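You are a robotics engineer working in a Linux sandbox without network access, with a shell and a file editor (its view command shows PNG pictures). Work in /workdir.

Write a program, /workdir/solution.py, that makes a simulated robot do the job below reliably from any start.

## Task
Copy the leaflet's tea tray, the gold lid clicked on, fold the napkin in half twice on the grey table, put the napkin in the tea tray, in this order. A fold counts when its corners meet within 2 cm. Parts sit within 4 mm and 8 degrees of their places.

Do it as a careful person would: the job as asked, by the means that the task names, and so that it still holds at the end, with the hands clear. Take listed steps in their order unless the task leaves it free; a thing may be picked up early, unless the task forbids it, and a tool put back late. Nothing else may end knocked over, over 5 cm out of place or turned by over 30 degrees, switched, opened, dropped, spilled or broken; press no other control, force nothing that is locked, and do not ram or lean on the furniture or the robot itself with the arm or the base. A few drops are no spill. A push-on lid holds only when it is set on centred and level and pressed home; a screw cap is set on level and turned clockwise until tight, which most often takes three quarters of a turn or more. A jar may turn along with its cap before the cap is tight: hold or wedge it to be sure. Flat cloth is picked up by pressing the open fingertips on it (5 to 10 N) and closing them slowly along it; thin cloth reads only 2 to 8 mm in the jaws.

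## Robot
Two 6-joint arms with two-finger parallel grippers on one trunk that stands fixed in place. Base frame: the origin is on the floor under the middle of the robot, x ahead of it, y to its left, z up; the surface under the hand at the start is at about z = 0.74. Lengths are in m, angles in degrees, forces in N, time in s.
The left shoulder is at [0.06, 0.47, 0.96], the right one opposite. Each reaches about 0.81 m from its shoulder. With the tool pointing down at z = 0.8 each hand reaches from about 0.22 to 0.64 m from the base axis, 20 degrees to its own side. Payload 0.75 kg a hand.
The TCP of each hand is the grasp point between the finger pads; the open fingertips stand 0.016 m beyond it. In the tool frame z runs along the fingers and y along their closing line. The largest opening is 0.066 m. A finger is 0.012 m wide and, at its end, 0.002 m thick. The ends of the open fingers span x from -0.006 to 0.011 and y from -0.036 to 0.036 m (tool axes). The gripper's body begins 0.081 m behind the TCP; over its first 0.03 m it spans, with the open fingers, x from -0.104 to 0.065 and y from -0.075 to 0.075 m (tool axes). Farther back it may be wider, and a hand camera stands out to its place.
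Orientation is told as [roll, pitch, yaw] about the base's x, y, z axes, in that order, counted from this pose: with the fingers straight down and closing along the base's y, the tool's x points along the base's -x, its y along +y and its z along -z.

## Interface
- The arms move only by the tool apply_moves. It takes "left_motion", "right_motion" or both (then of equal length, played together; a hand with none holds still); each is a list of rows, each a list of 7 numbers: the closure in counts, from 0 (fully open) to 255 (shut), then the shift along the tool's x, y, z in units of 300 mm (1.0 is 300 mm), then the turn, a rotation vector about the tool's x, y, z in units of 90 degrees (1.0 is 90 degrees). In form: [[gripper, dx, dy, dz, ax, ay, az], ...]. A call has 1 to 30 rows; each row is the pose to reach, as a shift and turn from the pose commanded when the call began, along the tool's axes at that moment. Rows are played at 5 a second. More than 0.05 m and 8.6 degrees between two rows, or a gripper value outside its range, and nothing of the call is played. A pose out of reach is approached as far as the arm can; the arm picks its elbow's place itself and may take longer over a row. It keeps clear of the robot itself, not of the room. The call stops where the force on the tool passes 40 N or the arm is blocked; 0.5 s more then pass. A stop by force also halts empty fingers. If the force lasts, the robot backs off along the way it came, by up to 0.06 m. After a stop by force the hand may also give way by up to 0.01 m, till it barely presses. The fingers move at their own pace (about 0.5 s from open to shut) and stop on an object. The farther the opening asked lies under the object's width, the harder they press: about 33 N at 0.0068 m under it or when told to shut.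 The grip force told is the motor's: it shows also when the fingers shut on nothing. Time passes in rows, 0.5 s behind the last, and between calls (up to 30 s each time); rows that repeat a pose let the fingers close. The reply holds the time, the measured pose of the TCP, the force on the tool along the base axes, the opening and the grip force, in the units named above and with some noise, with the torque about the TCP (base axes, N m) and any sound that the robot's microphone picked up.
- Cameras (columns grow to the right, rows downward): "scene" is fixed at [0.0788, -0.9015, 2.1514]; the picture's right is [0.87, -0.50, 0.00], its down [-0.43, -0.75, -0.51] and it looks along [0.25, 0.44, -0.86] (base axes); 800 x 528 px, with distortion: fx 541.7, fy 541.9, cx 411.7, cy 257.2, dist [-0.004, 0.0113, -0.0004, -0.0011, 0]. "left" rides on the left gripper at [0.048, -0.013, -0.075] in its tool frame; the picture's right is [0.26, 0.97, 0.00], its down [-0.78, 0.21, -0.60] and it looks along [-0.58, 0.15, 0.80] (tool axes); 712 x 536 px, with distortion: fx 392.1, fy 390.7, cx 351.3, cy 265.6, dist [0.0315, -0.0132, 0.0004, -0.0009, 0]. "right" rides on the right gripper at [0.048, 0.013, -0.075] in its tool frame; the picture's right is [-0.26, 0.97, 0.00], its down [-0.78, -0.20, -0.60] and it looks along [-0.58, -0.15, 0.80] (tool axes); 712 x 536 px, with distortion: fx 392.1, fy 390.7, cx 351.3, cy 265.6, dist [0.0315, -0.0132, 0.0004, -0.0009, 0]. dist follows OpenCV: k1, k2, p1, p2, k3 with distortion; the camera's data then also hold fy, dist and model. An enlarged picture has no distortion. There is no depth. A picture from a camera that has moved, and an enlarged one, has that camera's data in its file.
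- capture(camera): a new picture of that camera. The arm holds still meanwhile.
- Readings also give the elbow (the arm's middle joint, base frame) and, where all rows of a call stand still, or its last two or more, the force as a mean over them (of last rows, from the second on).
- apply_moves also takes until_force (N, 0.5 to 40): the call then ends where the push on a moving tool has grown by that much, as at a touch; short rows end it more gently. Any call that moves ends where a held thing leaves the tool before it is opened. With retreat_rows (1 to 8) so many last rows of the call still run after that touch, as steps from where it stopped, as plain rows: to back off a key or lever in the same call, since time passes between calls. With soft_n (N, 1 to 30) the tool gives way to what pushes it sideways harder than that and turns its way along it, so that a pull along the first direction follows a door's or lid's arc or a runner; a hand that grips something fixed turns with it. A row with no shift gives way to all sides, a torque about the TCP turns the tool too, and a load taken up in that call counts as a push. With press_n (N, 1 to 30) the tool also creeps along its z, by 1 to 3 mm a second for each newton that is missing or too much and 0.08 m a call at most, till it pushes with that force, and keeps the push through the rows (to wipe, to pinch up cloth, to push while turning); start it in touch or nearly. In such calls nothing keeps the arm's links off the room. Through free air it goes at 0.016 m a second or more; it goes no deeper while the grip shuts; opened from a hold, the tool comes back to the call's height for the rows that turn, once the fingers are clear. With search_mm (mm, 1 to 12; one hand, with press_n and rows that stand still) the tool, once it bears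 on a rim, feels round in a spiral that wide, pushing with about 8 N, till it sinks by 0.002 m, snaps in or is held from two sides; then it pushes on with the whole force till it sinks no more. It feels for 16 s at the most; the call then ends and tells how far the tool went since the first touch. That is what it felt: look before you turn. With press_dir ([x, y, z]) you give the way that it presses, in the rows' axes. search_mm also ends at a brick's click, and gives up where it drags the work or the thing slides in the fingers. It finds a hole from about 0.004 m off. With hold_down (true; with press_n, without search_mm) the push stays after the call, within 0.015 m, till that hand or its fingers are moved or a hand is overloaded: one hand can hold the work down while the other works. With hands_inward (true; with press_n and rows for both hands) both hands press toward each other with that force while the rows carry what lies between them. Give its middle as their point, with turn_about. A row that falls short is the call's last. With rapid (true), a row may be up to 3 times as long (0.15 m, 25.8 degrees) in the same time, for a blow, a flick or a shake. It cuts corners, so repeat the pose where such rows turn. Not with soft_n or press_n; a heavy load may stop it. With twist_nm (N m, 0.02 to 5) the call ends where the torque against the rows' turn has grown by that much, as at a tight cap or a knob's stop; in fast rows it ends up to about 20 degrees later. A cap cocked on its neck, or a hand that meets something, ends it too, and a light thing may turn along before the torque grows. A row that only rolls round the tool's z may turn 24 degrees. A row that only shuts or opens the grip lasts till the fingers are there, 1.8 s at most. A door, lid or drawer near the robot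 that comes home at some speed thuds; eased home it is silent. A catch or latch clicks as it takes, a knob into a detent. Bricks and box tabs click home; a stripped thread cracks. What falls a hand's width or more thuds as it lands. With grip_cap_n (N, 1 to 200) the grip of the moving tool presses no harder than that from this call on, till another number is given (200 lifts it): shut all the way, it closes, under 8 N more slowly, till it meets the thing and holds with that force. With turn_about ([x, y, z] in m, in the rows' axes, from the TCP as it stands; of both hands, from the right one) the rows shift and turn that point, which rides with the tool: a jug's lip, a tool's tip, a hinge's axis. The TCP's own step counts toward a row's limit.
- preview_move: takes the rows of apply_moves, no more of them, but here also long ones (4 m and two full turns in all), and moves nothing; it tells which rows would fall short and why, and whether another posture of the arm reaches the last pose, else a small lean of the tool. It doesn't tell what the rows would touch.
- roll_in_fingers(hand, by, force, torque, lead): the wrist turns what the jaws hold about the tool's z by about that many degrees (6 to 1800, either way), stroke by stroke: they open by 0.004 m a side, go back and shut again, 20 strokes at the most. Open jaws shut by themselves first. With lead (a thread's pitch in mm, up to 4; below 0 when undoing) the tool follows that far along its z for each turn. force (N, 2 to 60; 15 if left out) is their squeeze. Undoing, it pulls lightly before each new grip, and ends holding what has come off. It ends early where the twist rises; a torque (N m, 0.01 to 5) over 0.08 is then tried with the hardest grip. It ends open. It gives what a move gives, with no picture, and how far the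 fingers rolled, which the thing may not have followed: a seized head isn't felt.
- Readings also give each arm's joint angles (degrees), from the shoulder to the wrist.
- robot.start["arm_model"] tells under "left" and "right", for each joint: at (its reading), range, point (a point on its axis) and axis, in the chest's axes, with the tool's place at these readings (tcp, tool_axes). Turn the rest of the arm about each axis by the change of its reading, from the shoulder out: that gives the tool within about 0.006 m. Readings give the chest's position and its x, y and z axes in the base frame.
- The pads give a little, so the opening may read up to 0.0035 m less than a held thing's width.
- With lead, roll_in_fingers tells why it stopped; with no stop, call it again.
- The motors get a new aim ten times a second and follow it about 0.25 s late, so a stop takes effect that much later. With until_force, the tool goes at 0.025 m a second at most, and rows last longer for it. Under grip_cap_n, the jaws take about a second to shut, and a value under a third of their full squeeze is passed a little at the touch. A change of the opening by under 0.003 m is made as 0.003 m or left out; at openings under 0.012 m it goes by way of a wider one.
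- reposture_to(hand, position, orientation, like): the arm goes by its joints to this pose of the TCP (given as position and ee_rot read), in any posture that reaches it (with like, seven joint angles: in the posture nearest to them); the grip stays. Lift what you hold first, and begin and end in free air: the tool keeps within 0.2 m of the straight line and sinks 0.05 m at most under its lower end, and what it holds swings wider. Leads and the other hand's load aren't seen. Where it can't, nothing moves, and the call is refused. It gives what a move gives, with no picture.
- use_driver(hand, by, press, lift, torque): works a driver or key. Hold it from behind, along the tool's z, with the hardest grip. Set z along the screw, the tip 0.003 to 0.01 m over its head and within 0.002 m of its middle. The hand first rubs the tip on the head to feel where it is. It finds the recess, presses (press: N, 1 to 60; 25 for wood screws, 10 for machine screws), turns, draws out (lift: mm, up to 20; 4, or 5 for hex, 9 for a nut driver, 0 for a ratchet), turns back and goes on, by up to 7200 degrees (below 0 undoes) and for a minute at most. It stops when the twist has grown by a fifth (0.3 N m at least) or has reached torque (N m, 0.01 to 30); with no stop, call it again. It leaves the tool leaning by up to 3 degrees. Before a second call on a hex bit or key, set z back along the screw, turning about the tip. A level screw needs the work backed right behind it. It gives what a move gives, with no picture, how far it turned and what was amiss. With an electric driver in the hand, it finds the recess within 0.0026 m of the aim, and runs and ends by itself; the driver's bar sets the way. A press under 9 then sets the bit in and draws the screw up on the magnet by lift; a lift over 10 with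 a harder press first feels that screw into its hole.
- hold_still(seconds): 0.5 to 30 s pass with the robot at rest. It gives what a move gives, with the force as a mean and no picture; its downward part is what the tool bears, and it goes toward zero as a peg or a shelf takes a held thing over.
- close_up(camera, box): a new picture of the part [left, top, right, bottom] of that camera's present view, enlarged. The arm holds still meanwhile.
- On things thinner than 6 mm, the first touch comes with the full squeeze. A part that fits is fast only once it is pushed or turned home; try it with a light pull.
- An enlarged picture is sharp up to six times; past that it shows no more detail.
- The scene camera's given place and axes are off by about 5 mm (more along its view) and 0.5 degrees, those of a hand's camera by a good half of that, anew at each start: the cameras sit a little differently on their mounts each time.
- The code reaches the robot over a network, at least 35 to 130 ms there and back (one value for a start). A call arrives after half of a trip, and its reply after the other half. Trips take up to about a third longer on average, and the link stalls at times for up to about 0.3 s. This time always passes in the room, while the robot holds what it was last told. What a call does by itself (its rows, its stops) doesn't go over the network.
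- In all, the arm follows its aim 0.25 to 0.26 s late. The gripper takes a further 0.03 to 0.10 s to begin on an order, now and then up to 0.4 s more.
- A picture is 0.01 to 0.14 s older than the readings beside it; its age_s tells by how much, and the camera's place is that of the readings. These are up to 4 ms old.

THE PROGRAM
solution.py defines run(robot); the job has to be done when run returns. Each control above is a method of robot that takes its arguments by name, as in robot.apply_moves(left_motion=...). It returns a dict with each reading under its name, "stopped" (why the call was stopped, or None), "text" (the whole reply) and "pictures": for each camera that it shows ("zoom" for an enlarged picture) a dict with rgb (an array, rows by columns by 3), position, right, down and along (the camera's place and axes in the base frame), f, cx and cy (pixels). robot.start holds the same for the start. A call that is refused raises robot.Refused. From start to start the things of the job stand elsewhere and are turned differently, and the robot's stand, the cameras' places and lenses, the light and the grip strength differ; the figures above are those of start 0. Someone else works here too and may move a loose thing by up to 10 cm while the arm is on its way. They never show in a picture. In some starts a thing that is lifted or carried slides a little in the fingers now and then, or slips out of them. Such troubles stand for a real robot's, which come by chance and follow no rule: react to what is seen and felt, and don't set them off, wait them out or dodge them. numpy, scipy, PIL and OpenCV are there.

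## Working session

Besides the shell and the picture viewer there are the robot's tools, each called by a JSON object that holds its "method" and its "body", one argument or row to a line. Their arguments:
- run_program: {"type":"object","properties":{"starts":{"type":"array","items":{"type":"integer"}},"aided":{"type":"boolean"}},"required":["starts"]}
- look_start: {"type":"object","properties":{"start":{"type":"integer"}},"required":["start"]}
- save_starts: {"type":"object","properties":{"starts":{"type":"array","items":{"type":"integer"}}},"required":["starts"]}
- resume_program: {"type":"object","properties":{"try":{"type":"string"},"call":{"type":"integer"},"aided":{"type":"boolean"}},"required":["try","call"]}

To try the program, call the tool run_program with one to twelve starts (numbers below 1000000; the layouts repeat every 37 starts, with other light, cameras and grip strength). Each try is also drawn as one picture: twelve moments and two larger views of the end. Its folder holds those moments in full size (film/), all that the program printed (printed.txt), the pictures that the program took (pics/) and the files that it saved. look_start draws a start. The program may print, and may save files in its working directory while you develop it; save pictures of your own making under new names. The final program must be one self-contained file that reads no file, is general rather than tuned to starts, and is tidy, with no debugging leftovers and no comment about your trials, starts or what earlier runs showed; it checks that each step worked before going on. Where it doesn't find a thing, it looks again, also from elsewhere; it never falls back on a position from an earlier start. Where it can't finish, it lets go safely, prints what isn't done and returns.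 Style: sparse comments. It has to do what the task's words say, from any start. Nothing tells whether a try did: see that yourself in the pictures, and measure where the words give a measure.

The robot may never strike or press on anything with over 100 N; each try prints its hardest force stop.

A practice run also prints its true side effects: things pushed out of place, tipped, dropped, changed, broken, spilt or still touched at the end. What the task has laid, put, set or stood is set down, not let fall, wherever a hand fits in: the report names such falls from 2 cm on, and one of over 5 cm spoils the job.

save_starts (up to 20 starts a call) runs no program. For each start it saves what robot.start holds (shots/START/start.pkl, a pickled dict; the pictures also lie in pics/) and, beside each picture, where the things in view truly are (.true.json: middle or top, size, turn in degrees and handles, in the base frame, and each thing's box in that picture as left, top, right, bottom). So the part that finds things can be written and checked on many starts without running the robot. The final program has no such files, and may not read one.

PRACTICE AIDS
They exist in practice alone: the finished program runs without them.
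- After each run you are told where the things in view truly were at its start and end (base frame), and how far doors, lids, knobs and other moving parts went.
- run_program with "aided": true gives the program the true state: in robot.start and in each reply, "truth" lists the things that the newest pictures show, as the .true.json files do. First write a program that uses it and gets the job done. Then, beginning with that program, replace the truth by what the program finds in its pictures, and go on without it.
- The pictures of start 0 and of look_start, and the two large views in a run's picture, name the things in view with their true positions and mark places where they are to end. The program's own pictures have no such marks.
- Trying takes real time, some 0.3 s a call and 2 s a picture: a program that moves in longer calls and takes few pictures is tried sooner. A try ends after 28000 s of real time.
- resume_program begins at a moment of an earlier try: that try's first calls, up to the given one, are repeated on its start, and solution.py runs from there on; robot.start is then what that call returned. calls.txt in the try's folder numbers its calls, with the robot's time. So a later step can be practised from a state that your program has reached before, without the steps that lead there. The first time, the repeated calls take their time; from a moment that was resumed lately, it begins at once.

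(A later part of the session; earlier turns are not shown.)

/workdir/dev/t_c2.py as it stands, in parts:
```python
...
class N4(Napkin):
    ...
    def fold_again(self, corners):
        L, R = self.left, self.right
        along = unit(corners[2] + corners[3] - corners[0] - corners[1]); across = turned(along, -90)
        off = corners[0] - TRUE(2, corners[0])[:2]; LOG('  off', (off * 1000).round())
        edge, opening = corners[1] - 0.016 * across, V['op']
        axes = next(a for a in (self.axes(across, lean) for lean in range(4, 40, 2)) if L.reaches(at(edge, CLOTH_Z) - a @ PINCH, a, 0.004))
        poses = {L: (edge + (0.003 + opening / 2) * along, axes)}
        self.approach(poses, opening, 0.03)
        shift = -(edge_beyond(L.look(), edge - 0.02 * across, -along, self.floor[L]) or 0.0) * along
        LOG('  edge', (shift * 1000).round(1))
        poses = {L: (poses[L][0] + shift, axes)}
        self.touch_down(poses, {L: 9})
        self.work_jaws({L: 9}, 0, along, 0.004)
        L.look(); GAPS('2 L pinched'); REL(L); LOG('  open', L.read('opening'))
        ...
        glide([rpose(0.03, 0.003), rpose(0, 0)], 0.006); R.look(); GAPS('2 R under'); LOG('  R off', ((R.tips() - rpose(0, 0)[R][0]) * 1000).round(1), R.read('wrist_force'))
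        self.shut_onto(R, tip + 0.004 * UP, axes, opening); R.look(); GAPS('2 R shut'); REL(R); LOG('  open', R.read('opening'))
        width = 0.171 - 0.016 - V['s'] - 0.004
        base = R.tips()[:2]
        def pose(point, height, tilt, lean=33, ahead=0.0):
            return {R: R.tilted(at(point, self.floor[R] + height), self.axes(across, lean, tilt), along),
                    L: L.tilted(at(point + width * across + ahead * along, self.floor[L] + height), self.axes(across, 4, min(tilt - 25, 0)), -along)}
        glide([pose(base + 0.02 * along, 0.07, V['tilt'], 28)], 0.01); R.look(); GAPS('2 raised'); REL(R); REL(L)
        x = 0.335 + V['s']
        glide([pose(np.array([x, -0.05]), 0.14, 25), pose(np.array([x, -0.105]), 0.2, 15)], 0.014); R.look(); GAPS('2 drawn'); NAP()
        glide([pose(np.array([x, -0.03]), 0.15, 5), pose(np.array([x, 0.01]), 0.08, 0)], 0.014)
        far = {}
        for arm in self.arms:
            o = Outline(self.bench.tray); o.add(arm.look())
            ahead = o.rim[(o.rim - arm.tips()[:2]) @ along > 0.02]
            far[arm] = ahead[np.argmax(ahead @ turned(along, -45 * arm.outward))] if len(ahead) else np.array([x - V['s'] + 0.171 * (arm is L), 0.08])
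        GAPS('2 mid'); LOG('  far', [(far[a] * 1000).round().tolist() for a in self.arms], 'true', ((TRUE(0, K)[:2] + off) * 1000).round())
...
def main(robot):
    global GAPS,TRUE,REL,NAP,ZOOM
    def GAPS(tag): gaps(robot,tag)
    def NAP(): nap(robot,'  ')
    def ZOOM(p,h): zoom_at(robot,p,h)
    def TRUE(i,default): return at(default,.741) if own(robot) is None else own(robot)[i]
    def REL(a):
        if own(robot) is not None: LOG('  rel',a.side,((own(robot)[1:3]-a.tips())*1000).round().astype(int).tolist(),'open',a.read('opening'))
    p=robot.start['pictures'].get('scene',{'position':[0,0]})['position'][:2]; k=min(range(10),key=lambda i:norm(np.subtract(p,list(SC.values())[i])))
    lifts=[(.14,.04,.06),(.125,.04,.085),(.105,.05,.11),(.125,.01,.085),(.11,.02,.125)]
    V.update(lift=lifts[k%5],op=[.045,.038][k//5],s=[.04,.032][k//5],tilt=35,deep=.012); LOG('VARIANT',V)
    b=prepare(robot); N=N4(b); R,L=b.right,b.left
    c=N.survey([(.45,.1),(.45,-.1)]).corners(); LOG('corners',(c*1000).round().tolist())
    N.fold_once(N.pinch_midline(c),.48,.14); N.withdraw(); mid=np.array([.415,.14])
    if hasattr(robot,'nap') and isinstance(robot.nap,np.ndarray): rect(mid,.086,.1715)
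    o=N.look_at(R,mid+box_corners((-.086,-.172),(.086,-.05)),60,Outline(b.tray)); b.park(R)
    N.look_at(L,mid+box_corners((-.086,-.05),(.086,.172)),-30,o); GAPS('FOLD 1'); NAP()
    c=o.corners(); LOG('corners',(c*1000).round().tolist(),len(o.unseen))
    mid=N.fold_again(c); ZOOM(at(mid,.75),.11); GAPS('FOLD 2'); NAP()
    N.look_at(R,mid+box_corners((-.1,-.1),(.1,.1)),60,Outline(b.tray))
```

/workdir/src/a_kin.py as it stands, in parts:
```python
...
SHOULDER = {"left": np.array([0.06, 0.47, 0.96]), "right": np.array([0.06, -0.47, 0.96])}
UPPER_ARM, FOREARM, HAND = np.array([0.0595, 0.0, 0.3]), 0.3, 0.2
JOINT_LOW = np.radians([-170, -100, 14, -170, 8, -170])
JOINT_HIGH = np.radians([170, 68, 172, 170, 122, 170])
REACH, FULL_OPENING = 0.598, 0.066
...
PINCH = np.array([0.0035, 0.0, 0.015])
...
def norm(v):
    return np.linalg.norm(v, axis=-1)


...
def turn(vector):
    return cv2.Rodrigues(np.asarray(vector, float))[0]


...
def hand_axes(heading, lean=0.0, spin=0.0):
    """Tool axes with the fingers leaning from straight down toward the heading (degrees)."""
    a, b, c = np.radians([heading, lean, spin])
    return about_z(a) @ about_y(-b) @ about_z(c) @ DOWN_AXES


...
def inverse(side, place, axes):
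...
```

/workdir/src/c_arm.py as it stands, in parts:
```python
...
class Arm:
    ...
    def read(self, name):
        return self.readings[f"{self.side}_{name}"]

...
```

```bash
cd /workdir; cat > dev/e23.py <<'EOF'
exec(open('/workdir/dev/lab.py').read())
def ok(side,tips,ax,m=.004):
    p=tips-ax@PINCH; q=inverse(side,p,ax); sp=norm(p-HAND*ax[:,2]-SHOULDER[side])
    return sp<REACH-m and np.all(q>JOINT_LOW+8*m) and np.all(q<JOINT_HIGH-8*m), sp, np.degrees(q).round()
def axs(lean,tilt): return turn(np.radians([tilt,0,0]))@hand_axes(0,lean)
for x in (.44,.46,.48):
  for y in (-.03,0,.03,.06):
    print('L',x,y,[l for l in range(0,50,2) if ok('left',np.array([x,y,.742]),axs(l,0))[0]][:1], ok('left',np.array([x,y,.742]),axs(20,0))[1:])
for x in (.32,.34,.36,.38):
  for y in (.04,.06,.08,.1):
    print('R',x,y,[(l,[t for t in range(-40,50,2) if ok('right',np.array([x,y,.752]),axs(l,t))[0]][:1]) for l in (20,33,42)])
EOF
python dev/e23.py
```

```text
L 0.44 -0.03 [22] (np.float64(0.5883587612508971), array([-58.,  67.,  39.,  19.,  65., -65.]))
L 0.44 0 [8] (np.float64(0.56308616742084), array([-57.,  59.,  55.,  20.,  57., -66.]))
L 0.44 0.03 [0] (np.float64(0.5382992029909484), array([-55.,  53.,  66.,  21.,  51., -67.]))
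L 0.44 0.06 [0] (np.float64(0.5140681199419881), array([-53.,  49.,  75.,  22.,  46., -67.]))
L 0.46 -0.03 [30] (np.float64(0.5991295483240662), array([-57.,  72.,  28.,  18.,  70., -61.]))
L 0.46 0 [14] (np.float64(0.5743311028274539), array([-55.,  62.,  48.,  19.,  59., -63.]))
L 0.46 0.03 [4] (np.float64(0.5500511027850045), array([-53.,  56.,  61.,  20.,  53., -64.]))
L 0.46 0.06 [0] (np.float64(0.5263612976606463), array([-51.,  51.,  71.,  21.,  48., -64.]))
L 0.48 -0.03 [44] (np.float64(0.6103657914802474), array([-55.,  80.,  11.,  17.,  77., -57.]))
L 0.48 0 [20] (np.float64(0.5860430013312238), array([-53.,  66.,  41.,  18.,  63., -60.]))
L 0.48 0.03 [10] (np.float64(0.56226897425459), array([-52.,  59.,  55.,  19.,  55., -61.]))
L 0.48 0.06 [0] (np.float64(0.5391163134327404), array([-50.,  53.,  66.,  20.,  49., -61.]))
R 0.32 0.04 [(20, [-12]), (33, [-16]), (42, [-18])]
R 0.32 0.06 [(20, [-6]), (33, [-10]), (42, [-10])]
R 0.32 0.08 [(20, [-2]), (33, [-4]), (42, [-4])]
R 0.32 0.1 [(20, [4]), (33, [2]), (42, [4])]
R 0.34 0.04 [(20, [-10]), (33, [-14]), (42, [-16])]
R 0.34 0.06 [(20, [-4]), (33, [-8]), (42, [-10])]
R 0.34 0.08 [(20, [0]), (33, [-2]), (42, [-2])]
R 0.34 0.1 [(20, [6]), (33, [4]), (42, [4])]
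R 0.36 0.04 [(20, [-8]), (33, [-12]), (42, [-14])]
R 0.36 0.06 [(20, [-2]), (33, [-6]), (42, [-8])]
R 0.36 0.08 [(20, [2]), (33, [0]), (42, [0])]
R 0.36 0.1 [(20, [8]), (33, [6]), (42, [6])]
R 0.38 0.04 [(20, [-6]), (33, [-10]), (42, [-12])]
R 0.38 0.06 [(20, [0]), (33, [-4]), (42, [-6])]
R 0.38 0.08 [(20, [6]), (33, [2]), (42, [2])]
R 0.38 0.1 [(20, [12]), (33, [8]), (42, [10])]
```

```bash
cd /workdir; sed -i 's/N.pinch_midline(c),.48,.14); N.withdraw(); mid=np.array(\[.415,.14\])/N.pinch_midline(c),.46,.16); N.withdraw(); mid=np.array([.395,.16])/; s/L.reaches(at(edge, CLOTH_Z) - a @ PINCH/L.reaches(at(edge + 0.02 * along, CLOTH_Z) - a @ PINCH/; s/x = 0.335 + V/x = 0.312 + V/' dev/t_c2.py; python dev/m4.py 49 t_c2 2>&1 | tail -50
```

```text
[0 0] VARIANT {'lift': (0.105, 0.05, 0.11), 'op': 0.038, 's': 0.032, 'tilt': 35, 'deep': 0.012}
[13 21] left sees tray 0.84 446
[23 35] corners [[284.0, -74.0], [622.0, -82.0], [624.0, 260.0], [284.0, 268.0]]
[26 41]   corners left [[-2.0, 0.0], [0.0, -2.0]]
[28 45]   corners right [[-2.0, -2.0], [-2.0, 0.0]]
[36 64] PINCH 1 [(0.002, np.float64(0.7387)), (0.002, np.float64(0.7389))]
[50 118] FOLD 1 [[379.0, 195.0, 1056.0], [417.0, -331.0, 935.0]] [-14, 0]
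[50 118] corners [[308.0, -10.0], [478.0, -10.0], [480.0, 332.0], [310.0, 332.0]] 0
[50 118]   off [0. 0.]
[52 121]   edge [-0.  -2.6]
[58 128] 2 L pinched [[454.0, 35.0, 740.0], [417.0, -331.0, 935.0]] [8, 0]
[58 128]   open 0.002
[60 133] 2 L lifted [[413.0, 39.0, 849.0], [417.0, -331.0, 935.0]] [4, 0]
[60 133]   K moved [0. 0.] C [105.  39. 108.]
[63 139] 2 R before [[413.0, 39.0, 849.0], [330.0, -9.0, 775.0]] [4, 18]
[68 162] 2 R under [[413.0, 39.0, 849.0], [330.0, 30.0, 757.0]] [4, 18]
[68 162]   R off [ 0.  -0.4  1.4] [0, 0, 0]
[70 164] 2 R shut [[413.0, 39.0, 849.0], [329.0, 9.0, 744.0]] [4, 18]
[70 164]   open 0.002
[73 189] 2 raised [[448.0, 29.0, 809.0], [329.0, 29.0, 809.0]] [4, 28]
[75 196] 2 drawn [[463.0, -106.0, 939.0], [344.0, -105.0, 939.0]] [4, 33]
[78 204] 2 mid [[463.0, 9.0, 819.0], [344.0, 10.0, 819.0]] [4, 33]
[78 204]   far [[478.0, 126.0], [390.0, 152.0]] true [308. -10.]
[80 213] 2 laid [[537.0, 104.0, 751.0], [420.0, 127.0, 751.0]] [1, 36]
[80 213]   tips [-0.  0.] [[0, 0, 0], [0, 0, 0]]
[82 214] 2 opened [[537.0, 104.0, 751.0], [420.0, 127.0, 751.0]] [1, 36]
[84 220] 2 free [[539.0, 129.0, 799.0], [422.0, 152.0, 799.0]] [1, 36]
[88 233] FOLD 2 [[417.0, 331.0, 935.0], [417.0, -331.0, 935.0]] [0, 0]
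real 12.852056980133057 sim 236.99999999999994 calls 90
```

```bash
cd /workdir; cat > dev/e23.py <<'EOF'
exec(open('/workdir/dev/lab.py').read())
def ok(side,tips,ax,m=.004):
    p=tips-ax@PINCH; q=inverse(side,p,ax); sp=norm(p-HAND*ax[:,2]-SHOULDER[side])
    return bool(sp<REACH-m and np.all(q>JOINT_LOW+8*m) and np.all(q<JOINT_HIGH-8*m)), round(float(sp),3), np.degrees(q).round().tolist()
def axs(lean,tilt,hd=0): return turn(np.radians([tilt,0,0]))@hand_axes(hd,lean)
for y in (-.03,0.01,.05):
 for z in (.745,.81):
  for tilt in (20,28,35,42):
    print(y,z,tilt,[ok('right',np.array([.345,y,z]),axs(l,tilt)) for l in (0,10,18,30)])
EOF
python dev/e23.py
```

```text
-0.03 0.745 20 [(True, 0.467, [52.0, 41.0, 90.0, 22.0, 34.0, 35.0]), (True, 0.445, [56.0, 39.0, 97.0, 7.0, 23.0, 52.0]), (True, 0.432, [59.0, 38.0, 100.0, -20.0, 17.0, 80.0]), (True, 0.419, [64.0, 38.0, 104.0, -70.0, 20.0, 133.0])]
-0.03 0.745 28 [(True, 0.446, [50.0, 40.0, 96.0, 41.0, 28.0, 16.0]), (True, 0.424, [54.0, 37.0, 102.0, 34.0, 14.0, 24.0]), (False, 0.41, [57.0, 37.0, 106.0, -13.0, 5.0, 74.0]), (False, 0.398, [63.0, 38.0, 109.0, -105.0, 16.0, 171.0])]
-0.03 0.745 35 [(True, 0.43, [48.0, 40.0, 101.0, 63.0, 26.0, -8.0]), (True, 0.407, [52.0, 37.0, 107.0, 83.0, 12.0, -24.0]), (False, 0.394, [55.0, 37.0, 110.0, 151.0, 6.0, -88.0]), (True, 0.383, [61.0, 38.0, 113.0, -140.0, 18.0, -152.0])]
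-0.03 0.745 42 [(True, 0.417, [46.0, 40.0, 104.0, 85.0, 28.0, -31.0]), (True, 0.394, [50.0, 38.0, 110.0, 116.0, 19.0, -57.0]), (True, 0.38, [54.0, 38.0, 113.0, 155.0, 17.0, -92.0]), (True, 0.37, [60.0, 39.0, 116.0, -160.0, 26.0, -130.0])]
-0.03 0.81 20 [(True, 0.469, [52.0, 34.0, 90.0, 18.0, 42.0, 40.0]), (True, 0.448, [56.0, 31.0, 96.0, 5.0, 31.0, 54.0]), (True, 0.433, [59.0, 29.0, 100.0, -13.0, 25.0, 73.0]), (True, 0.418, [64.0, 29.0, 104.0, -51.0, 24.0, 113.0])]
-0.03 0.81 28 [(True, 0.447, [50.0, 32.0, 96.0, 32.0, 34.0, 25.0]), (True, 0.425, [54.0, 29.0, 102.0, 21.0, 22.0, 38.0]), (True, 0.41, [57.0, 28.0, 106.0, -4.0, 14.0, 65.0]), (True, 0.396, [63.0, 28.0, 110.0, -73.0, 16.0, 137.0])]
-0.03 0.81 35 [(True, 0.429, [48.0, 31.0, 101.0, 50.0, 30.0, 8.0]), (True, 0.406, [52.0, 28.0, 107.0, 50.0, 16.0, 10.0]), (False, 0.392, [55.0, 27.0, 111.0, 41.0, 5.0, 21.0]), (False, 0.378, [61.0, 27.0, 114.0, -113.0, 13.0, -180.0])]
-0.03 0.81 42 [(True, 0.414, [46.0, 31.0, 105.0, 70.0, 30.0, -13.0]), (True, 0.39, [50.0, 28.0, 111.0, 89.0, 17.0, -29.0]), (False, 0.375, [54.0, 27.0, 115.0, 132.0, 10.0, -69.0]), (True, 0.363, [60.0, 28.0, 118.0, -151.0, 17.0, -140.0])]
0.01 0.745 20 [(True, 0.499, [55.0, 46.0, 80.0, 19.0, 38.0, 42.0]), (True, 0.479, [58.0, 43.0, 87.0, 4.0, 28.0, 57.0]), (True, 0.466, [62.0, 42.0, 91.0, -18.0, 22.0, 80.0]), (True, 0.455, [67.0, 43.0, 94.0, -58.0, 24.0, 122.0])]
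0.01 0.745 28 [(True, 0.477, [53.0, 44.0, 87.0, 35.0, 30.0, 25.0]), (True, 0.457, [57.0, 42.0, 93.0, 22.0, 17.0, 40.0]), (True, 0.444, [60.0, 41.0, 97.0, -15.0, 10.0, 78.0]), (True, 0.434, [65.0, 42.0, 100.0, -84.0, 17.0, 152.0])]
0.01 0.745 35 [(True, 0.46, [51.0, 44.0, 92.0, 55.0, 26.0, 4.0]), (True, 0.439, [55.0, 41.0, 98.0, 62.0, 12.0, 0.0]), (False, 0.427, [59.0, 40.0, 102.0, 123.0, 1.0, -58.0]), (False, 0.418, [64.0, 41.0, 104.0, -122.0, 16.0, -169.0])]
0.01 0.745 42 [(True, 0.446, [49.0, 44.0, 96.0, 79.0, 26.0, -20.0]), (True, 0.425, [53.0, 42.0, 102.0, 107.0, 15.0, -45.0]), (True, 0.413, [57.0, 41.0, 105.0, 156.0, 12.0, -90.0]), (True, 0.405, [63.0, 42.0, 107.0, -150.0, 21.0, -139.0])]
0.01 0.81 20 [(True, 0.501, [55.0, 39.0, 80.0, 16.0, 46.0, 45.0]), (True, 0.481, [58.0, 36.0, 86.0, 3.0, 36.0, 58.0]), (True, 0.468, [62.0, 35.0, 90.0, -13.0, 30.0, 75.0]), (True, 0.454, [67.0, 34.0, 94.0, -45.0, 29.0, 108.0])]
0.01 0.81 28 [(True, 0.478, [53.0, 37.0, 87.0, 28.0, 37.0, 33.0]), (True, 0.457, [57.0, 34.0, 93.0, 15.0, 25.0, 47.0]), (True, 0.444, [60.0, 32.0, 97.0, -8.0, 18.0, 71.0]), (True, 0.432, [65.0, 33.0, 100.0, -60.0, 19.0, 126.0])]
0.01 0.81 35 [(True, 0.459, [51.0, 35.0, 93.0, 44.0, 31.0, 17.0]), (True, 0.438, [55.0, 32.0, 99.0, 37.0, 17.0, 25.0]), (False, 0.425, [59.0, 31.0, 102.0, 9.0, 8.0, 56.0]), (True, 0.414, [64.0, 32.0, 105.0, -91.0, 13.0, 159.0])]
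0.01 0.81 42 [(True, 0.443, [49.0, 35.0, 97.0, 64.0, 29.0, -4.0]), (True, 0.421, [53.0, 32.0, 103.0, 76.0, 15.0, -13.0]), (False, 0.408, [57.0, 31.0, 107.0, 118.0, 6.0, -52.0]), (True, 0.398, [63.0, 32.0, 109.0, -134.0, 15.0, -155.0])]
0.05 0.745 20 [(True, 0.532, [57.0, 52.0, 68.0, 16.0, 44.0, 47.0]), (True, 0.513, [61.0, 49.0, 75.0, 1.0, 34.0, 61.0]), (True, 0.502, [64.0, 48.0, 79.0, -16.0, 28.0, 80.0]), (True, 0.492, [68.0, 48.0, 83.0, -48.0, 29.0, 113.0])]
0.05 0.745 28 [(True, 0.509, [55.0, 49.0, 77.0, 29.0, 34.0, 34.0]), (True, 0.49, [59.0, 46.0, 83.0, 14.0, 22.0, 50.0]), (True, 0.479, [62.0, 46.0, 87.0, -14.0, 16.0, 80.0]), (True, 0.471, [67.0, 46.0, 89.0, -67.0, 19.0, 134.0])]
0.05 0.745 35 [(True, 0.492, [54.0, 48.0, 83.0, 47.0, 28.0, 16.0]), (True, 0.473, [58.0, 45.0, 89.0, 40.0, 14.0, 24.0]), (False, 0.462, [61.0, 45.0, 92.0, -5.0, 5.0, 72.0]), (False, 0.454, [66.0, 46.0, 94.0, -99.0, 15.0, 169.0])]
0.05 0.745 42 [(True, 0.477, [53.0, 48.0, 87.0, 70.0, 26.0, -8.0]), (True, 0.457, [56.0, 45.0, 93.0, 90.0, 13.0, -25.0]), (False, 0.447, [60.0, 45.0, 96.0, 153.0, 7.0, -86.0]), (True, 0.44, [65.0, 46.0, 98.0, -135.0, 18.0, -152.0])]
0.05 0.81 20 [(True, 0.534, [57.0, 45.0, 68.0, 14.0, 51.0, 50.0]), (True, 0.515, [61.0, 42.0, 75.0, 1.0, 41.0, 62.0]), (True, 0.503, [64.0, 40.0, 79.0, -13.0, 36.0, 76.0]), (True, 0.491, [68.0, 40.0, 83.0, -40.0, 34.0, 103.0])]
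0.05 0.81 28 [(True, 0.51, [55.0, 42.0, 76.0, 24.0, 40.0, 40.0]), (True, 0.491, [59.0, 39.0, 83.0, 10.0, 29.0, 54.0]), (True, 0.479, [62.0, 38.0, 87.0, -10.0, 23.0, 75.0]), (True, 0.468, [67.0, 38.0, 90.0, -50.0, 23.0, 117.0])]
0.05 0.81 35 [(True, 0.491, [54.0, 40.0, 83.0, 38.0, 33.0, 26.0]), (True, 0.471, [58.0, 37.0, 89.0, 26.0, 20.0, 39.0]), (True, 0.46, [61.0, 36.0, 93.0, -2.0, 12.0, 69.0]), (True, 0.45, [66.0, 37.0, 95.0, -71.0, 16.0, 141.0])]
0.05 0.81 42 [(True, 0.474, [53.0, 40.0, 88.0, 57.0, 29.0, 7.0]), (True, 0.454, [56.0, 37.0, 94.0, 60.0, 15.0, 6.0]), (False, 0.442, [60.0, 36.0, 97.0, 59.0, 3.0, 9.0]), (False, 0.434, [65.0, 36.0, 100.0, -112.0, 13.0, -176.0])]
```

```bash
cd /workdir; ls; ls dev src runs | head -150; wc -l src/*.py dev/t_c2.py dev/util.py dev/rec.py
```

```text
dev
pics
runs
shots
solution.py
src
start0
dev:
base0.py
cl.py
cloth0.py
data.py
e1.py
e10.py
e11.py
e12.py
e13.py
e14.py
e15.py
e2.pkl
e2.py
e20.py
e21.py
e22.py
e23.py
e3.py
e4.pkl
e4.py
e5.py
e6.pkl
e6.py
e7.py
e8.py
e9.pkl
e9.py
fg.py
fg2.py
fg3.py
fit0.pkl
fit0.py
fr.py
fr2.py
fr3.py
g.sh
kin.py
lab.py
leaf.py
m.jpg
m1.jpg
m1.py
m2.jpg
m2.py
m3.jpg
m3.py
m4.py
mk.sh
mock.py
mont.py
n001.jpg
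n002.jpg
n003.jpg
n004.jpg
n005.jpg
n006.jpg
n007.jpg
n008.jpg
n009.jpg
n010.jpg
n011.jpg
n012.jpg
n013.jpg
n014.jpg
n015.jpg
n016.jpg
n017.jpg
n018.jpg
n019.jpg
n020.jpg
n021.jpg
n022.jpg
n023.jpg
n024.jpg
n025.jpg
n026.jpg
n027.jpg
n028.jpg
n029.jpg
n030.jpg
n031.jpg
n032.jpg
n033.jpg
n034.jpg
n035.jpg
n036.jpg
n037.jpg
n038.jpg
n039.jpg
n040.jpg
n041.jpg
n042.jpg
n043.jpg
n044.jpg
n045.jpg
n046.jpg
n047.jpg
n048.jpg
n049.jpg
n050.jpg
n051.jpg
n052.jpg
n053.jpg
old
ov0.jpg
ov1.jpg
ov2.jpg
ov3.jpg
ov4.jpg
ov5.jpg
ov6.jpg
overview.py
overview.txt
pk.py
prof.py
pt.py
q.py
rec.py
stats.py
t_a2.py
t_b2.py
t_c2.py
t_cl.py
t_ctl.py
t_data.py
t_e.py
t_fold.py
t_m.py
t_m1.py
t_mid.py
t_n.py
t_p.py
t_pinch.py
t_q.py
t_r.py
t_s.py
t_t.py
t_tray.py
t_u.py
t_v.py
t_w.py
t_x.py
t_y.py
t_z.py
tx.py
util.py
v0.py
zs.py

  111 src/a_kin.py
  380 src/b_see.py
  244 src/c_arm.py
  409 src/d_job.py
  355 src/e_cloth.py
   90 dev/t_c2.py
  147 dev/util.py
   35 dev/rec.py
 1771 total
```

```bash
cd /workdir; cat src/a_kin.py src/c_arm.py
```

```text
import cv2
import numpy as np
from scipy.optimize import least_squares
from scipy.spatial.transform import Rotation

UP = np.array([0.0, 0.0, 1.0])
DOWN_AXES = np.diag([-1.0, 1.0, -1.0])
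SHOULDER = {"left": np.array([0.06, 0.47, 0.96]), "right": np.array([0.06, -0.47, 0.96])}
UPPER_ARM, FOREARM, HAND = np.array([0.0595, 0.0, 0.3]), 0.3, 0.2
JOINT_LOW = np.radians([-170, -100, 14, -170, 8, -170])
JOINT_HIGH = np.radians([170, 68, 172, 170, 122, 170])
REACH, FULL_OPENING = 0.598, 0.066
BIAS_SPREAD = 0.03
STIFFNESS = np.array([216.0, 216, 216, 72, 72, 72])
PINCH = np.array([0.0035, 0.0, 0.015])


class Trouble(Exception):
    """A step did not work."""


def norm(v):
    return np.linalg.norm(v, axis=-1)


def unit(v):
    return v / (norm(v)[..., None] + 1e-12)


def at(xy, z):
    return np.array([xy[0], xy[1], z])


def cross(a, b):
    return a[..., 0] * b[..., 1] - a[..., 1] * b[..., 0]


def compose(outer, inner):
    return outer[0] + outer[1] @ inner[0], outer[1] @ inner[1]


def relative(frame, pose):
    return frame[1].T @ (pose[0] - frame[0]), frame[1].T @ pose[1]


def swing(a, b):
    """The shortest turn that takes direction a to b."""
    normal = np.cross(a, b)
    return turn(unit(normal if norm(normal) > 1e-9 else np.array([1.0, 0, 0])) * np.arctan2(norm(normal), a @ b))


def axes_about(axis):
    return swing(UP, axis)


def turn(vector):
    return cv2.Rodrigues(np.asarray(vector, float))[0]


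def turn_vector(matrix):
    return Rotation.from_matrix(matrix).as_rotvec()


def about_y(a):
    return turn([0, a, 0])


def about_z(a):
    return turn([0, 0, a])


def hand_axes(heading, lean=0.0, spin=0.0):
    """Tool axes with the fingers leaning from straight down toward the heading (degrees)."""
    a, b, c = np.radians([heading, lean, spin])
    return about_z(a) @ about_y(-b) @ about_z(c) @ DOWN_AXES


def forward(side, q):
    upper = about_z(q[0]) @ about_y(q[1])
    fore = upper @ about_y(q[2])
    axes = fore @ about_z(q[3]) @ about_y(q[4]) @ about_z(q[5])
    return SHOULDER[side] + upper @ UPPER_ARM + FOREARM * fore[:, 2] + HAND * axes[:, 2], axes


def joint_axes(side, q):
    """A point on each joint's axis, and the axes."""
    frames = [about_z(q[0])]
    for about, angle in zip((about_y, about_y, about_z, about_y, about_z), q[1:]):
        frames.append(frames[-1] @ about(angle))
    elbow = SHOULDER[side] + frames[1] @ UPPER_ARM
    wrist = elbow + FOREARM * frames[2][:, 2]
    return np.array([SHOULDER[side]] * 2 + [elbow] * 2 + [wrist] * 2), np.array([f[:, i] for f, i in zip(frames, (2, 1, 1, 2, 1, 2))])


def inverse(side, place, axes):
    wrist = place - HAND * axes[:, 2] - SHOULDER[side]
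    span, upper, crook = norm(wrist), norm(UPPER_ARM), np.arctan2(UPPER_ARM[0], UPPER_ARM[2])
    rise = np.arccos(np.clip((upper ** 2 + span ** 2 - FOREARM ** 2) / (2 * upper * span), -1, 1))
    bend = np.arccos(np.clip((span ** 2 - upper ** 2 - FOREARM ** 2) / (2 * upper * FOREARM), -1, 1))
    q = [np.arctan2(wrist[1], wrist[0]), np.arctan2(norm(wrist[:2]), wrist[2]) - rise - crook, bend + crook]
    m = (about_z(q[0]) @ about_y(q[1] + q[2])).T @ axes
    return np.array(q + [np.arctan2(m[1, 2], m[0, 2]), np.arccos(np.clip(m[2, 2], -1, 1)), np.arctan2(m[2, 1], -m[2, 0])])


def joint_slack(q):
    """How far each joint's aim lies from the joint under gravity, and the half width of its friction band."""
    upper, fore, hand = np.sin([q[1] + 0.196, q[1] + q[2], q[1] + q[2] + q[4]])
    shoulder = 0.92 * upper + 0.6 * fore + 0.14 * hand
    sag = [0, -shoulder, -0.6 * fore - 0.1 * hand, 0, -0.4 * hand, 0]
    band = [0.26, 0.1 + 0.57 * abs(shoulder), 0.52, 0.2, 0.2, 0.35]
    return np.radians(sag), np.radians(band)


def hand_points(opening):
    """Points on the outside of the fingers, the camera and the gripper's body, in the tool frame."""
    points = []
    for s in (0, 0.006, 0.012, 0.02, 0.03, 0.04, 0.052, 0.065, 0.08):
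        for x in np.linspace(-0.0012 - 0.36 * s, 0.0086 + 0.205 * s, 3):
            points += [(x, side * (opening / 2 + y), 0.015 - s) for side in (1, -1) for y in (0.1 * s, 0.0023 + 0.42 * s)]
    points += [(x, y, -0.07) for x in (0.035, 0.05, 0.065) for y in (-0.03, -0.01, 0.01, 0.03)]
    points += [(x, y, -0.081) for x in np.linspace(-0.104, 0.03, 7) for y in np.linspace(-0.075, 0.075, 7)]
    points += [(0.065, y, z) for y in np.linspace(-0.06, 0.06, 5) for z in (-0.081, -0.11, -0.14)]
    return np.array(points)


def body_points(kind):
    a, z = (g.ravel() for g in np.meshgrid(np.linspace(0, 2 * np.pi, 12, endpoint=False), np.linspace(0, kind.height, 4)))
    return np.c_[kind.radius * np.cos(a), kind.radius * np.sin(a), z]


class Arm:
    """One arm, moved in calibrated coordinates, with its joints' sag and friction fed forward."""

    STILL = np.radians([0.025, 0.025, 0.035, 0.08, 0.08, 0.25])

    def __init__(self, robot, readings, side):
        self.robot, self.readings, self.side = robot, readings, side
        self.shoulder, self.outward = SHOULDER[side], 1 if side == "left" else -1
        s = self.outward
        sight = np.array([[0.256 * s, 0.967, 0], [-0.7755, 0.205 * s, -0.597], [-0.577, 0.153 * s, 0.802]]).T
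        self.camera = np.array([0.048, -0.013 * s, -0.075]), turn(turn_vector(sight))
        self.bias = np.zeros(6)
        self.greys, self.grey = [], np.array([145.0, 150.0, 150.0])
        self.grip, self.held = 0.0, None
        self.aim, self.synced = None, False
        self.guess_aim()
        camera, share = View(robot.start["pictures"][side], self).fit_camera()
        if share > 0.6:
            self.camera = camera
        self.first = View(robot.start["pictures"][side], self)
        self.room = cv2.distanceTransform(self.first.clear.astype(np.uint8), cv2.DIST_L2, 3)

    def read(self, name):
        return self.readings[f"{self.side}_{name}"]

    def joints(self):
        axes = Rotation.from_euler("xyz", self.read("ee_rot"), degrees=True).as_matrix() @ DOWN_AXES
        return inverse(self.side, np.array(self.read("position")), axes)

    def pose(self):
        return forward(self.side, self.joints() + self.bias)

    def bearing(self, place):
        return np.degrees(np.arctan2(place[1] - self.shoulder[1], place[0] - self.shoulder[0]))

    def span(self, place, axes):
        return norm(place - HAND * axes[:, 2] - self.shoulder)

    def reaches(self, place, axes, margin=0.0):
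        if self.span(place, axes) > REACH - margin:
            return False
        q = inverse(self.side, place, axes)
        return bool(np.all(q > JOINT_LOW + 8 * margin) and np.all(q < JOINT_HIGH - 8 * margin))

    def drawn_in(self, place, axes):
        """The pose, pulled toward the shoulder if it is out of reach."""
        inward = at(unit((self.shoulder - place + HAND * axes[:, 2])[:2]), 0)
        for _ in range(300):
            if self.span(place, axes) < REACH - 0.001 and inverse(self.side, place, axes)[1] < JOINT_HIGH[1]:
                break
            place = place + 0.001 * inward
        return place, axes

    def tilted(self, tips, axes, toward, margin=0.004):
        """The fingertips' pose, tilted toward a direction as little as the reach needs."""
        pivot = np.cross(UP, at(toward, 0))
        turned = (turn(pivot * np.radians(angle)) @ axes for angle in sorted(range(-60, 61), key=abs))
        return tips, next((t for t in turned if self.reaches(tips - t @ PINCH, t, margin)), axes)

    def margins(self, pose, points):
        """How far the points would show from the picture's border and the open fingers, at their own distance."""
        eye, axes = compose(pose, self.camera)
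        local = (points - eye) @ axes
        spots = local[:, :2] / np.maximum(local[:, 2:], 0.01) * self.first.f + self.first.centre
        columns, rows = np.clip(spots, 0, np.array(self.room.shape[::-1]) - 1).astype(int).T
        return self.room[rows, columns] * norm(local) / self.first.f

    def note(self, reply):
        if "out of reach" in reply["text"]:
            reply["stopped"] = reply["stopped"] or "a pose was out of reach"
        self.readings.update(reply)
        return reply

    def look(self):
        view = View(self.robot.capture(camera=self.side)["pictures"][self.side], self)
        view.note_grey()
        return view

    def guess_aim(self):
        q = self.joints()
        self.aim, self.synced = q + joint_slack(q)[0], False

    def resync(self):
        """Makes the commanded pose known again; only in free air."""
        if self.synced:
            return
        self.guess_aim()
        place, axes = forward(self.side, self.aim)
        angles = Rotation.from_matrix(axes @ DOWN_AXES).as_euler("xyz", degrees=True)
        try:
            self.note(self.robot.reposture_to(hand=self.side, position=place.tolist(), orientation=angles.tolist(),
                                              like=self.read("joint angles")))
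            self.synced = True
        except self.robot.Refused:
            pass

    def line(self, stops, step=0.036, start=None):
        """Poses along straight lines through the stops, one a row, slowing down at each stop."""
        place, axes = start or self.pose()
        poses = []
        for i, (goal, goal_axes) in enumerate(stops):
            rotation = turn_vector(goal_axes @ axes.T)
            count = int(np.ceil(max(norm(goal - place) / step, np.degrees(norm(rotation)) / 6.5) + 1e-6))
            shares = np.arange(1, count + 1) / count
            if norm(goal - place) / count > (0.004 if i == len(stops) - 1 else 0.016):
                shares = np.r_[0.35 / count, shares[:-1], 1 - 0.4 / count, 1 - 0.1 / count, 1]
            poses += [self.drawn_in(place + s * (goal - place), turn(s * rotation) @ axes) for s in shares]
            place, axes = goal, goal_axes
        return poses

    def aims_for(self, poses, trim=False):
        q = self.joints()
        sag, band = joint_slack(q)
        lead = self.aim - q - sag
        excess = (lead - np.clip(lead, -band, band)) * trim
        aims, anchor, lead = [], q, np.zeros(6)
        for place, axes in poses:
            goal = inverse(self.side, place, axes) - self.bias
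            moving = abs(goal - anchor) > self.STILL
            lead = np.where(moving, np.sign(goal - anchor), lead)
            anchor = np.where(moving, goal, anchor)
            sag, band = joint_slack(goal)
            aims.append(goal + sag + band * lead + excess * (excess * lead > 0))
        return aims

    def row_for(self, aim):
        shift, axes = relative(forward(self.side, self.aim), forward(self.side, aim))
        return [self.grip, *(shift / 0.3).tolist(), *(turn_vector(axes) / (np.pi / 2)).tolist()]

    def move(self, *stops, step=0.036, **options):
        return play({self: self.aims_for(self.line(stops, step))}, **options)

    def settle(self, place, axes, within=0.0007, tries=4):
        for _ in range(tries):
            if norm(self.pose()[0] - place) < within and norm(turn_vector(axes @ self.pose()[1].T)) < 0.012:
                break
            play({self: self.aims_for(self.line([(place, axes)], 0.012), trim=True)})

    def pressing_aim(self, force):
        """The aim at which the fingertips press straight down from where they are, driven by the shoulder alone."""
        q = self.joints()
        points, pivots = joint_axes(self.side, q + self.bias)
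        sag, band = joint_slack(q)
        return q + sag - force * np.cross(pivots, self.tips() - points)[:, 2] / STIFFNESS + band * [0, 1, 0, 0, 0, 0]

    def tips(self):
        place, axes = self.pose()
        return place + axes @ PINCH

    def relax(self):
        """Stops pressing on whatever the hand touches."""
        q = self.joints()
        return play({self: [q + joint_slack(q)[0]]})

    def open_to(self, opening):
        self.grip = float(np.clip(255 * (1 - opening / FULL_OPENING), 0, 255))

    def set_opening(self, opening, **options):
        self.open_to(opening)
        return play({self: [self.aim]}, **options)

    def feel(self, rows, **options):
        """Plays rows under force control, after which the commanded pose is no longer known."""
        reply = self.note(self.robot.apply_moves(**{f"{self.side}_motion": rows}, **options))
        self.guess_aim()
        return reply


def play(plans, **options):
    """Plays joint aims, a row each, for one arm or both."""
    arms = list(plans)
    steps = [np.array([arm.aim for arm in arms])]
    for i in range(max(len(aims) for aims in plans.values())):
        last, aims = steps[-1], np.array([plans[arm][min(i, len(plans[arm]) - 1)] for arm in arms])
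        for count in range(1 + int(abs(aims - last).max() / 0.3), 99):
            between = np.linspace(last, aims, count + 1)
            changes = [relative(forward(arm.side, a[k]), forward(arm.side, b[k])) for k, arm in enumerate(arms) for a, b in zip(between, between[1:])]
            if all(norm(shift) < 0.047 and norm(turn_vector(axes)) < 0.14 for shift, axes in changes):
                break
        steps += list(between[1:])
    for begin in range(1, len(steps), 30):
        reply = send({arm: [aims[i] for aims in steps[begin:begin + 30]] for i, arm in enumerate(arms)}, **options)
        if reply["stopped"]:
            break
    return reply


def send(plans, openings=None, **options):
    """One call with the joint aims as they are, and with an opening for each row if these are given."""
    rows = {f"{arm.side}_motion": [] for arm in plans}
    for arm, aims in plans.items():
        for i, aim in enumerate(aims):
            if openings is not None:
                arm.open_to(openings[i])
            rows[f"{arm.side}_motion"].append(arm.row_for(aim))
    reply = arm.note(arm.robot.apply_moves(**rows, **options))
    for arm, aims in plans.items():
        arm.aim = aims[-1]
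        if reply["stopped"]:
            arm.guess_aim()
    return reply


def glide(stops, step):
    """Takes the fingertips of one hand, or of both in step, through stops: {arm: (fingertips, axes)}."""
    now = {arm: (arm.tips(), arm.pose()[1]) for arm in stops[0]}
    poses = {arm: [] for arm in now}
    for stop in stops:
        turns = {arm: turn_vector(stop[arm][1] @ now[arm][1].T) for arm in now}
        count = 1 + int(max(max(norm(stop[arm][0] - now[arm][0]) / step, np.degrees(norm(turns[arm])) / 4) for arm in now))
        shares = np.arange(1, count + 1) / count
        if stop is stops[-1]:
            shares = np.r_[shares[:-1], 1 - 0.4 / count, 1 - 0.1 / count, 1]
        for arm, (tips, axes) in now.items():
            for share in shares:
                turned = turn(share * turns[arm]) @ axes
                poses[arm].append(arm.drawn_in(tips + share * (stop[arm][0] - tips) - turned @ PINCH, turned))
        now = stop
    return play({arm: arm.aims_for(poses[arm]) for arm in poses})


def press(forces):
    """Presses the fingertips straight down where they touch."""
    aims = {arm: arm.pressing_aim(force) for arm, force in forces.items()}
    return play({arm: [*np.linspace(arm.aim, aim, 4)[1:], aim] for arm, aim in aims.items()})
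```

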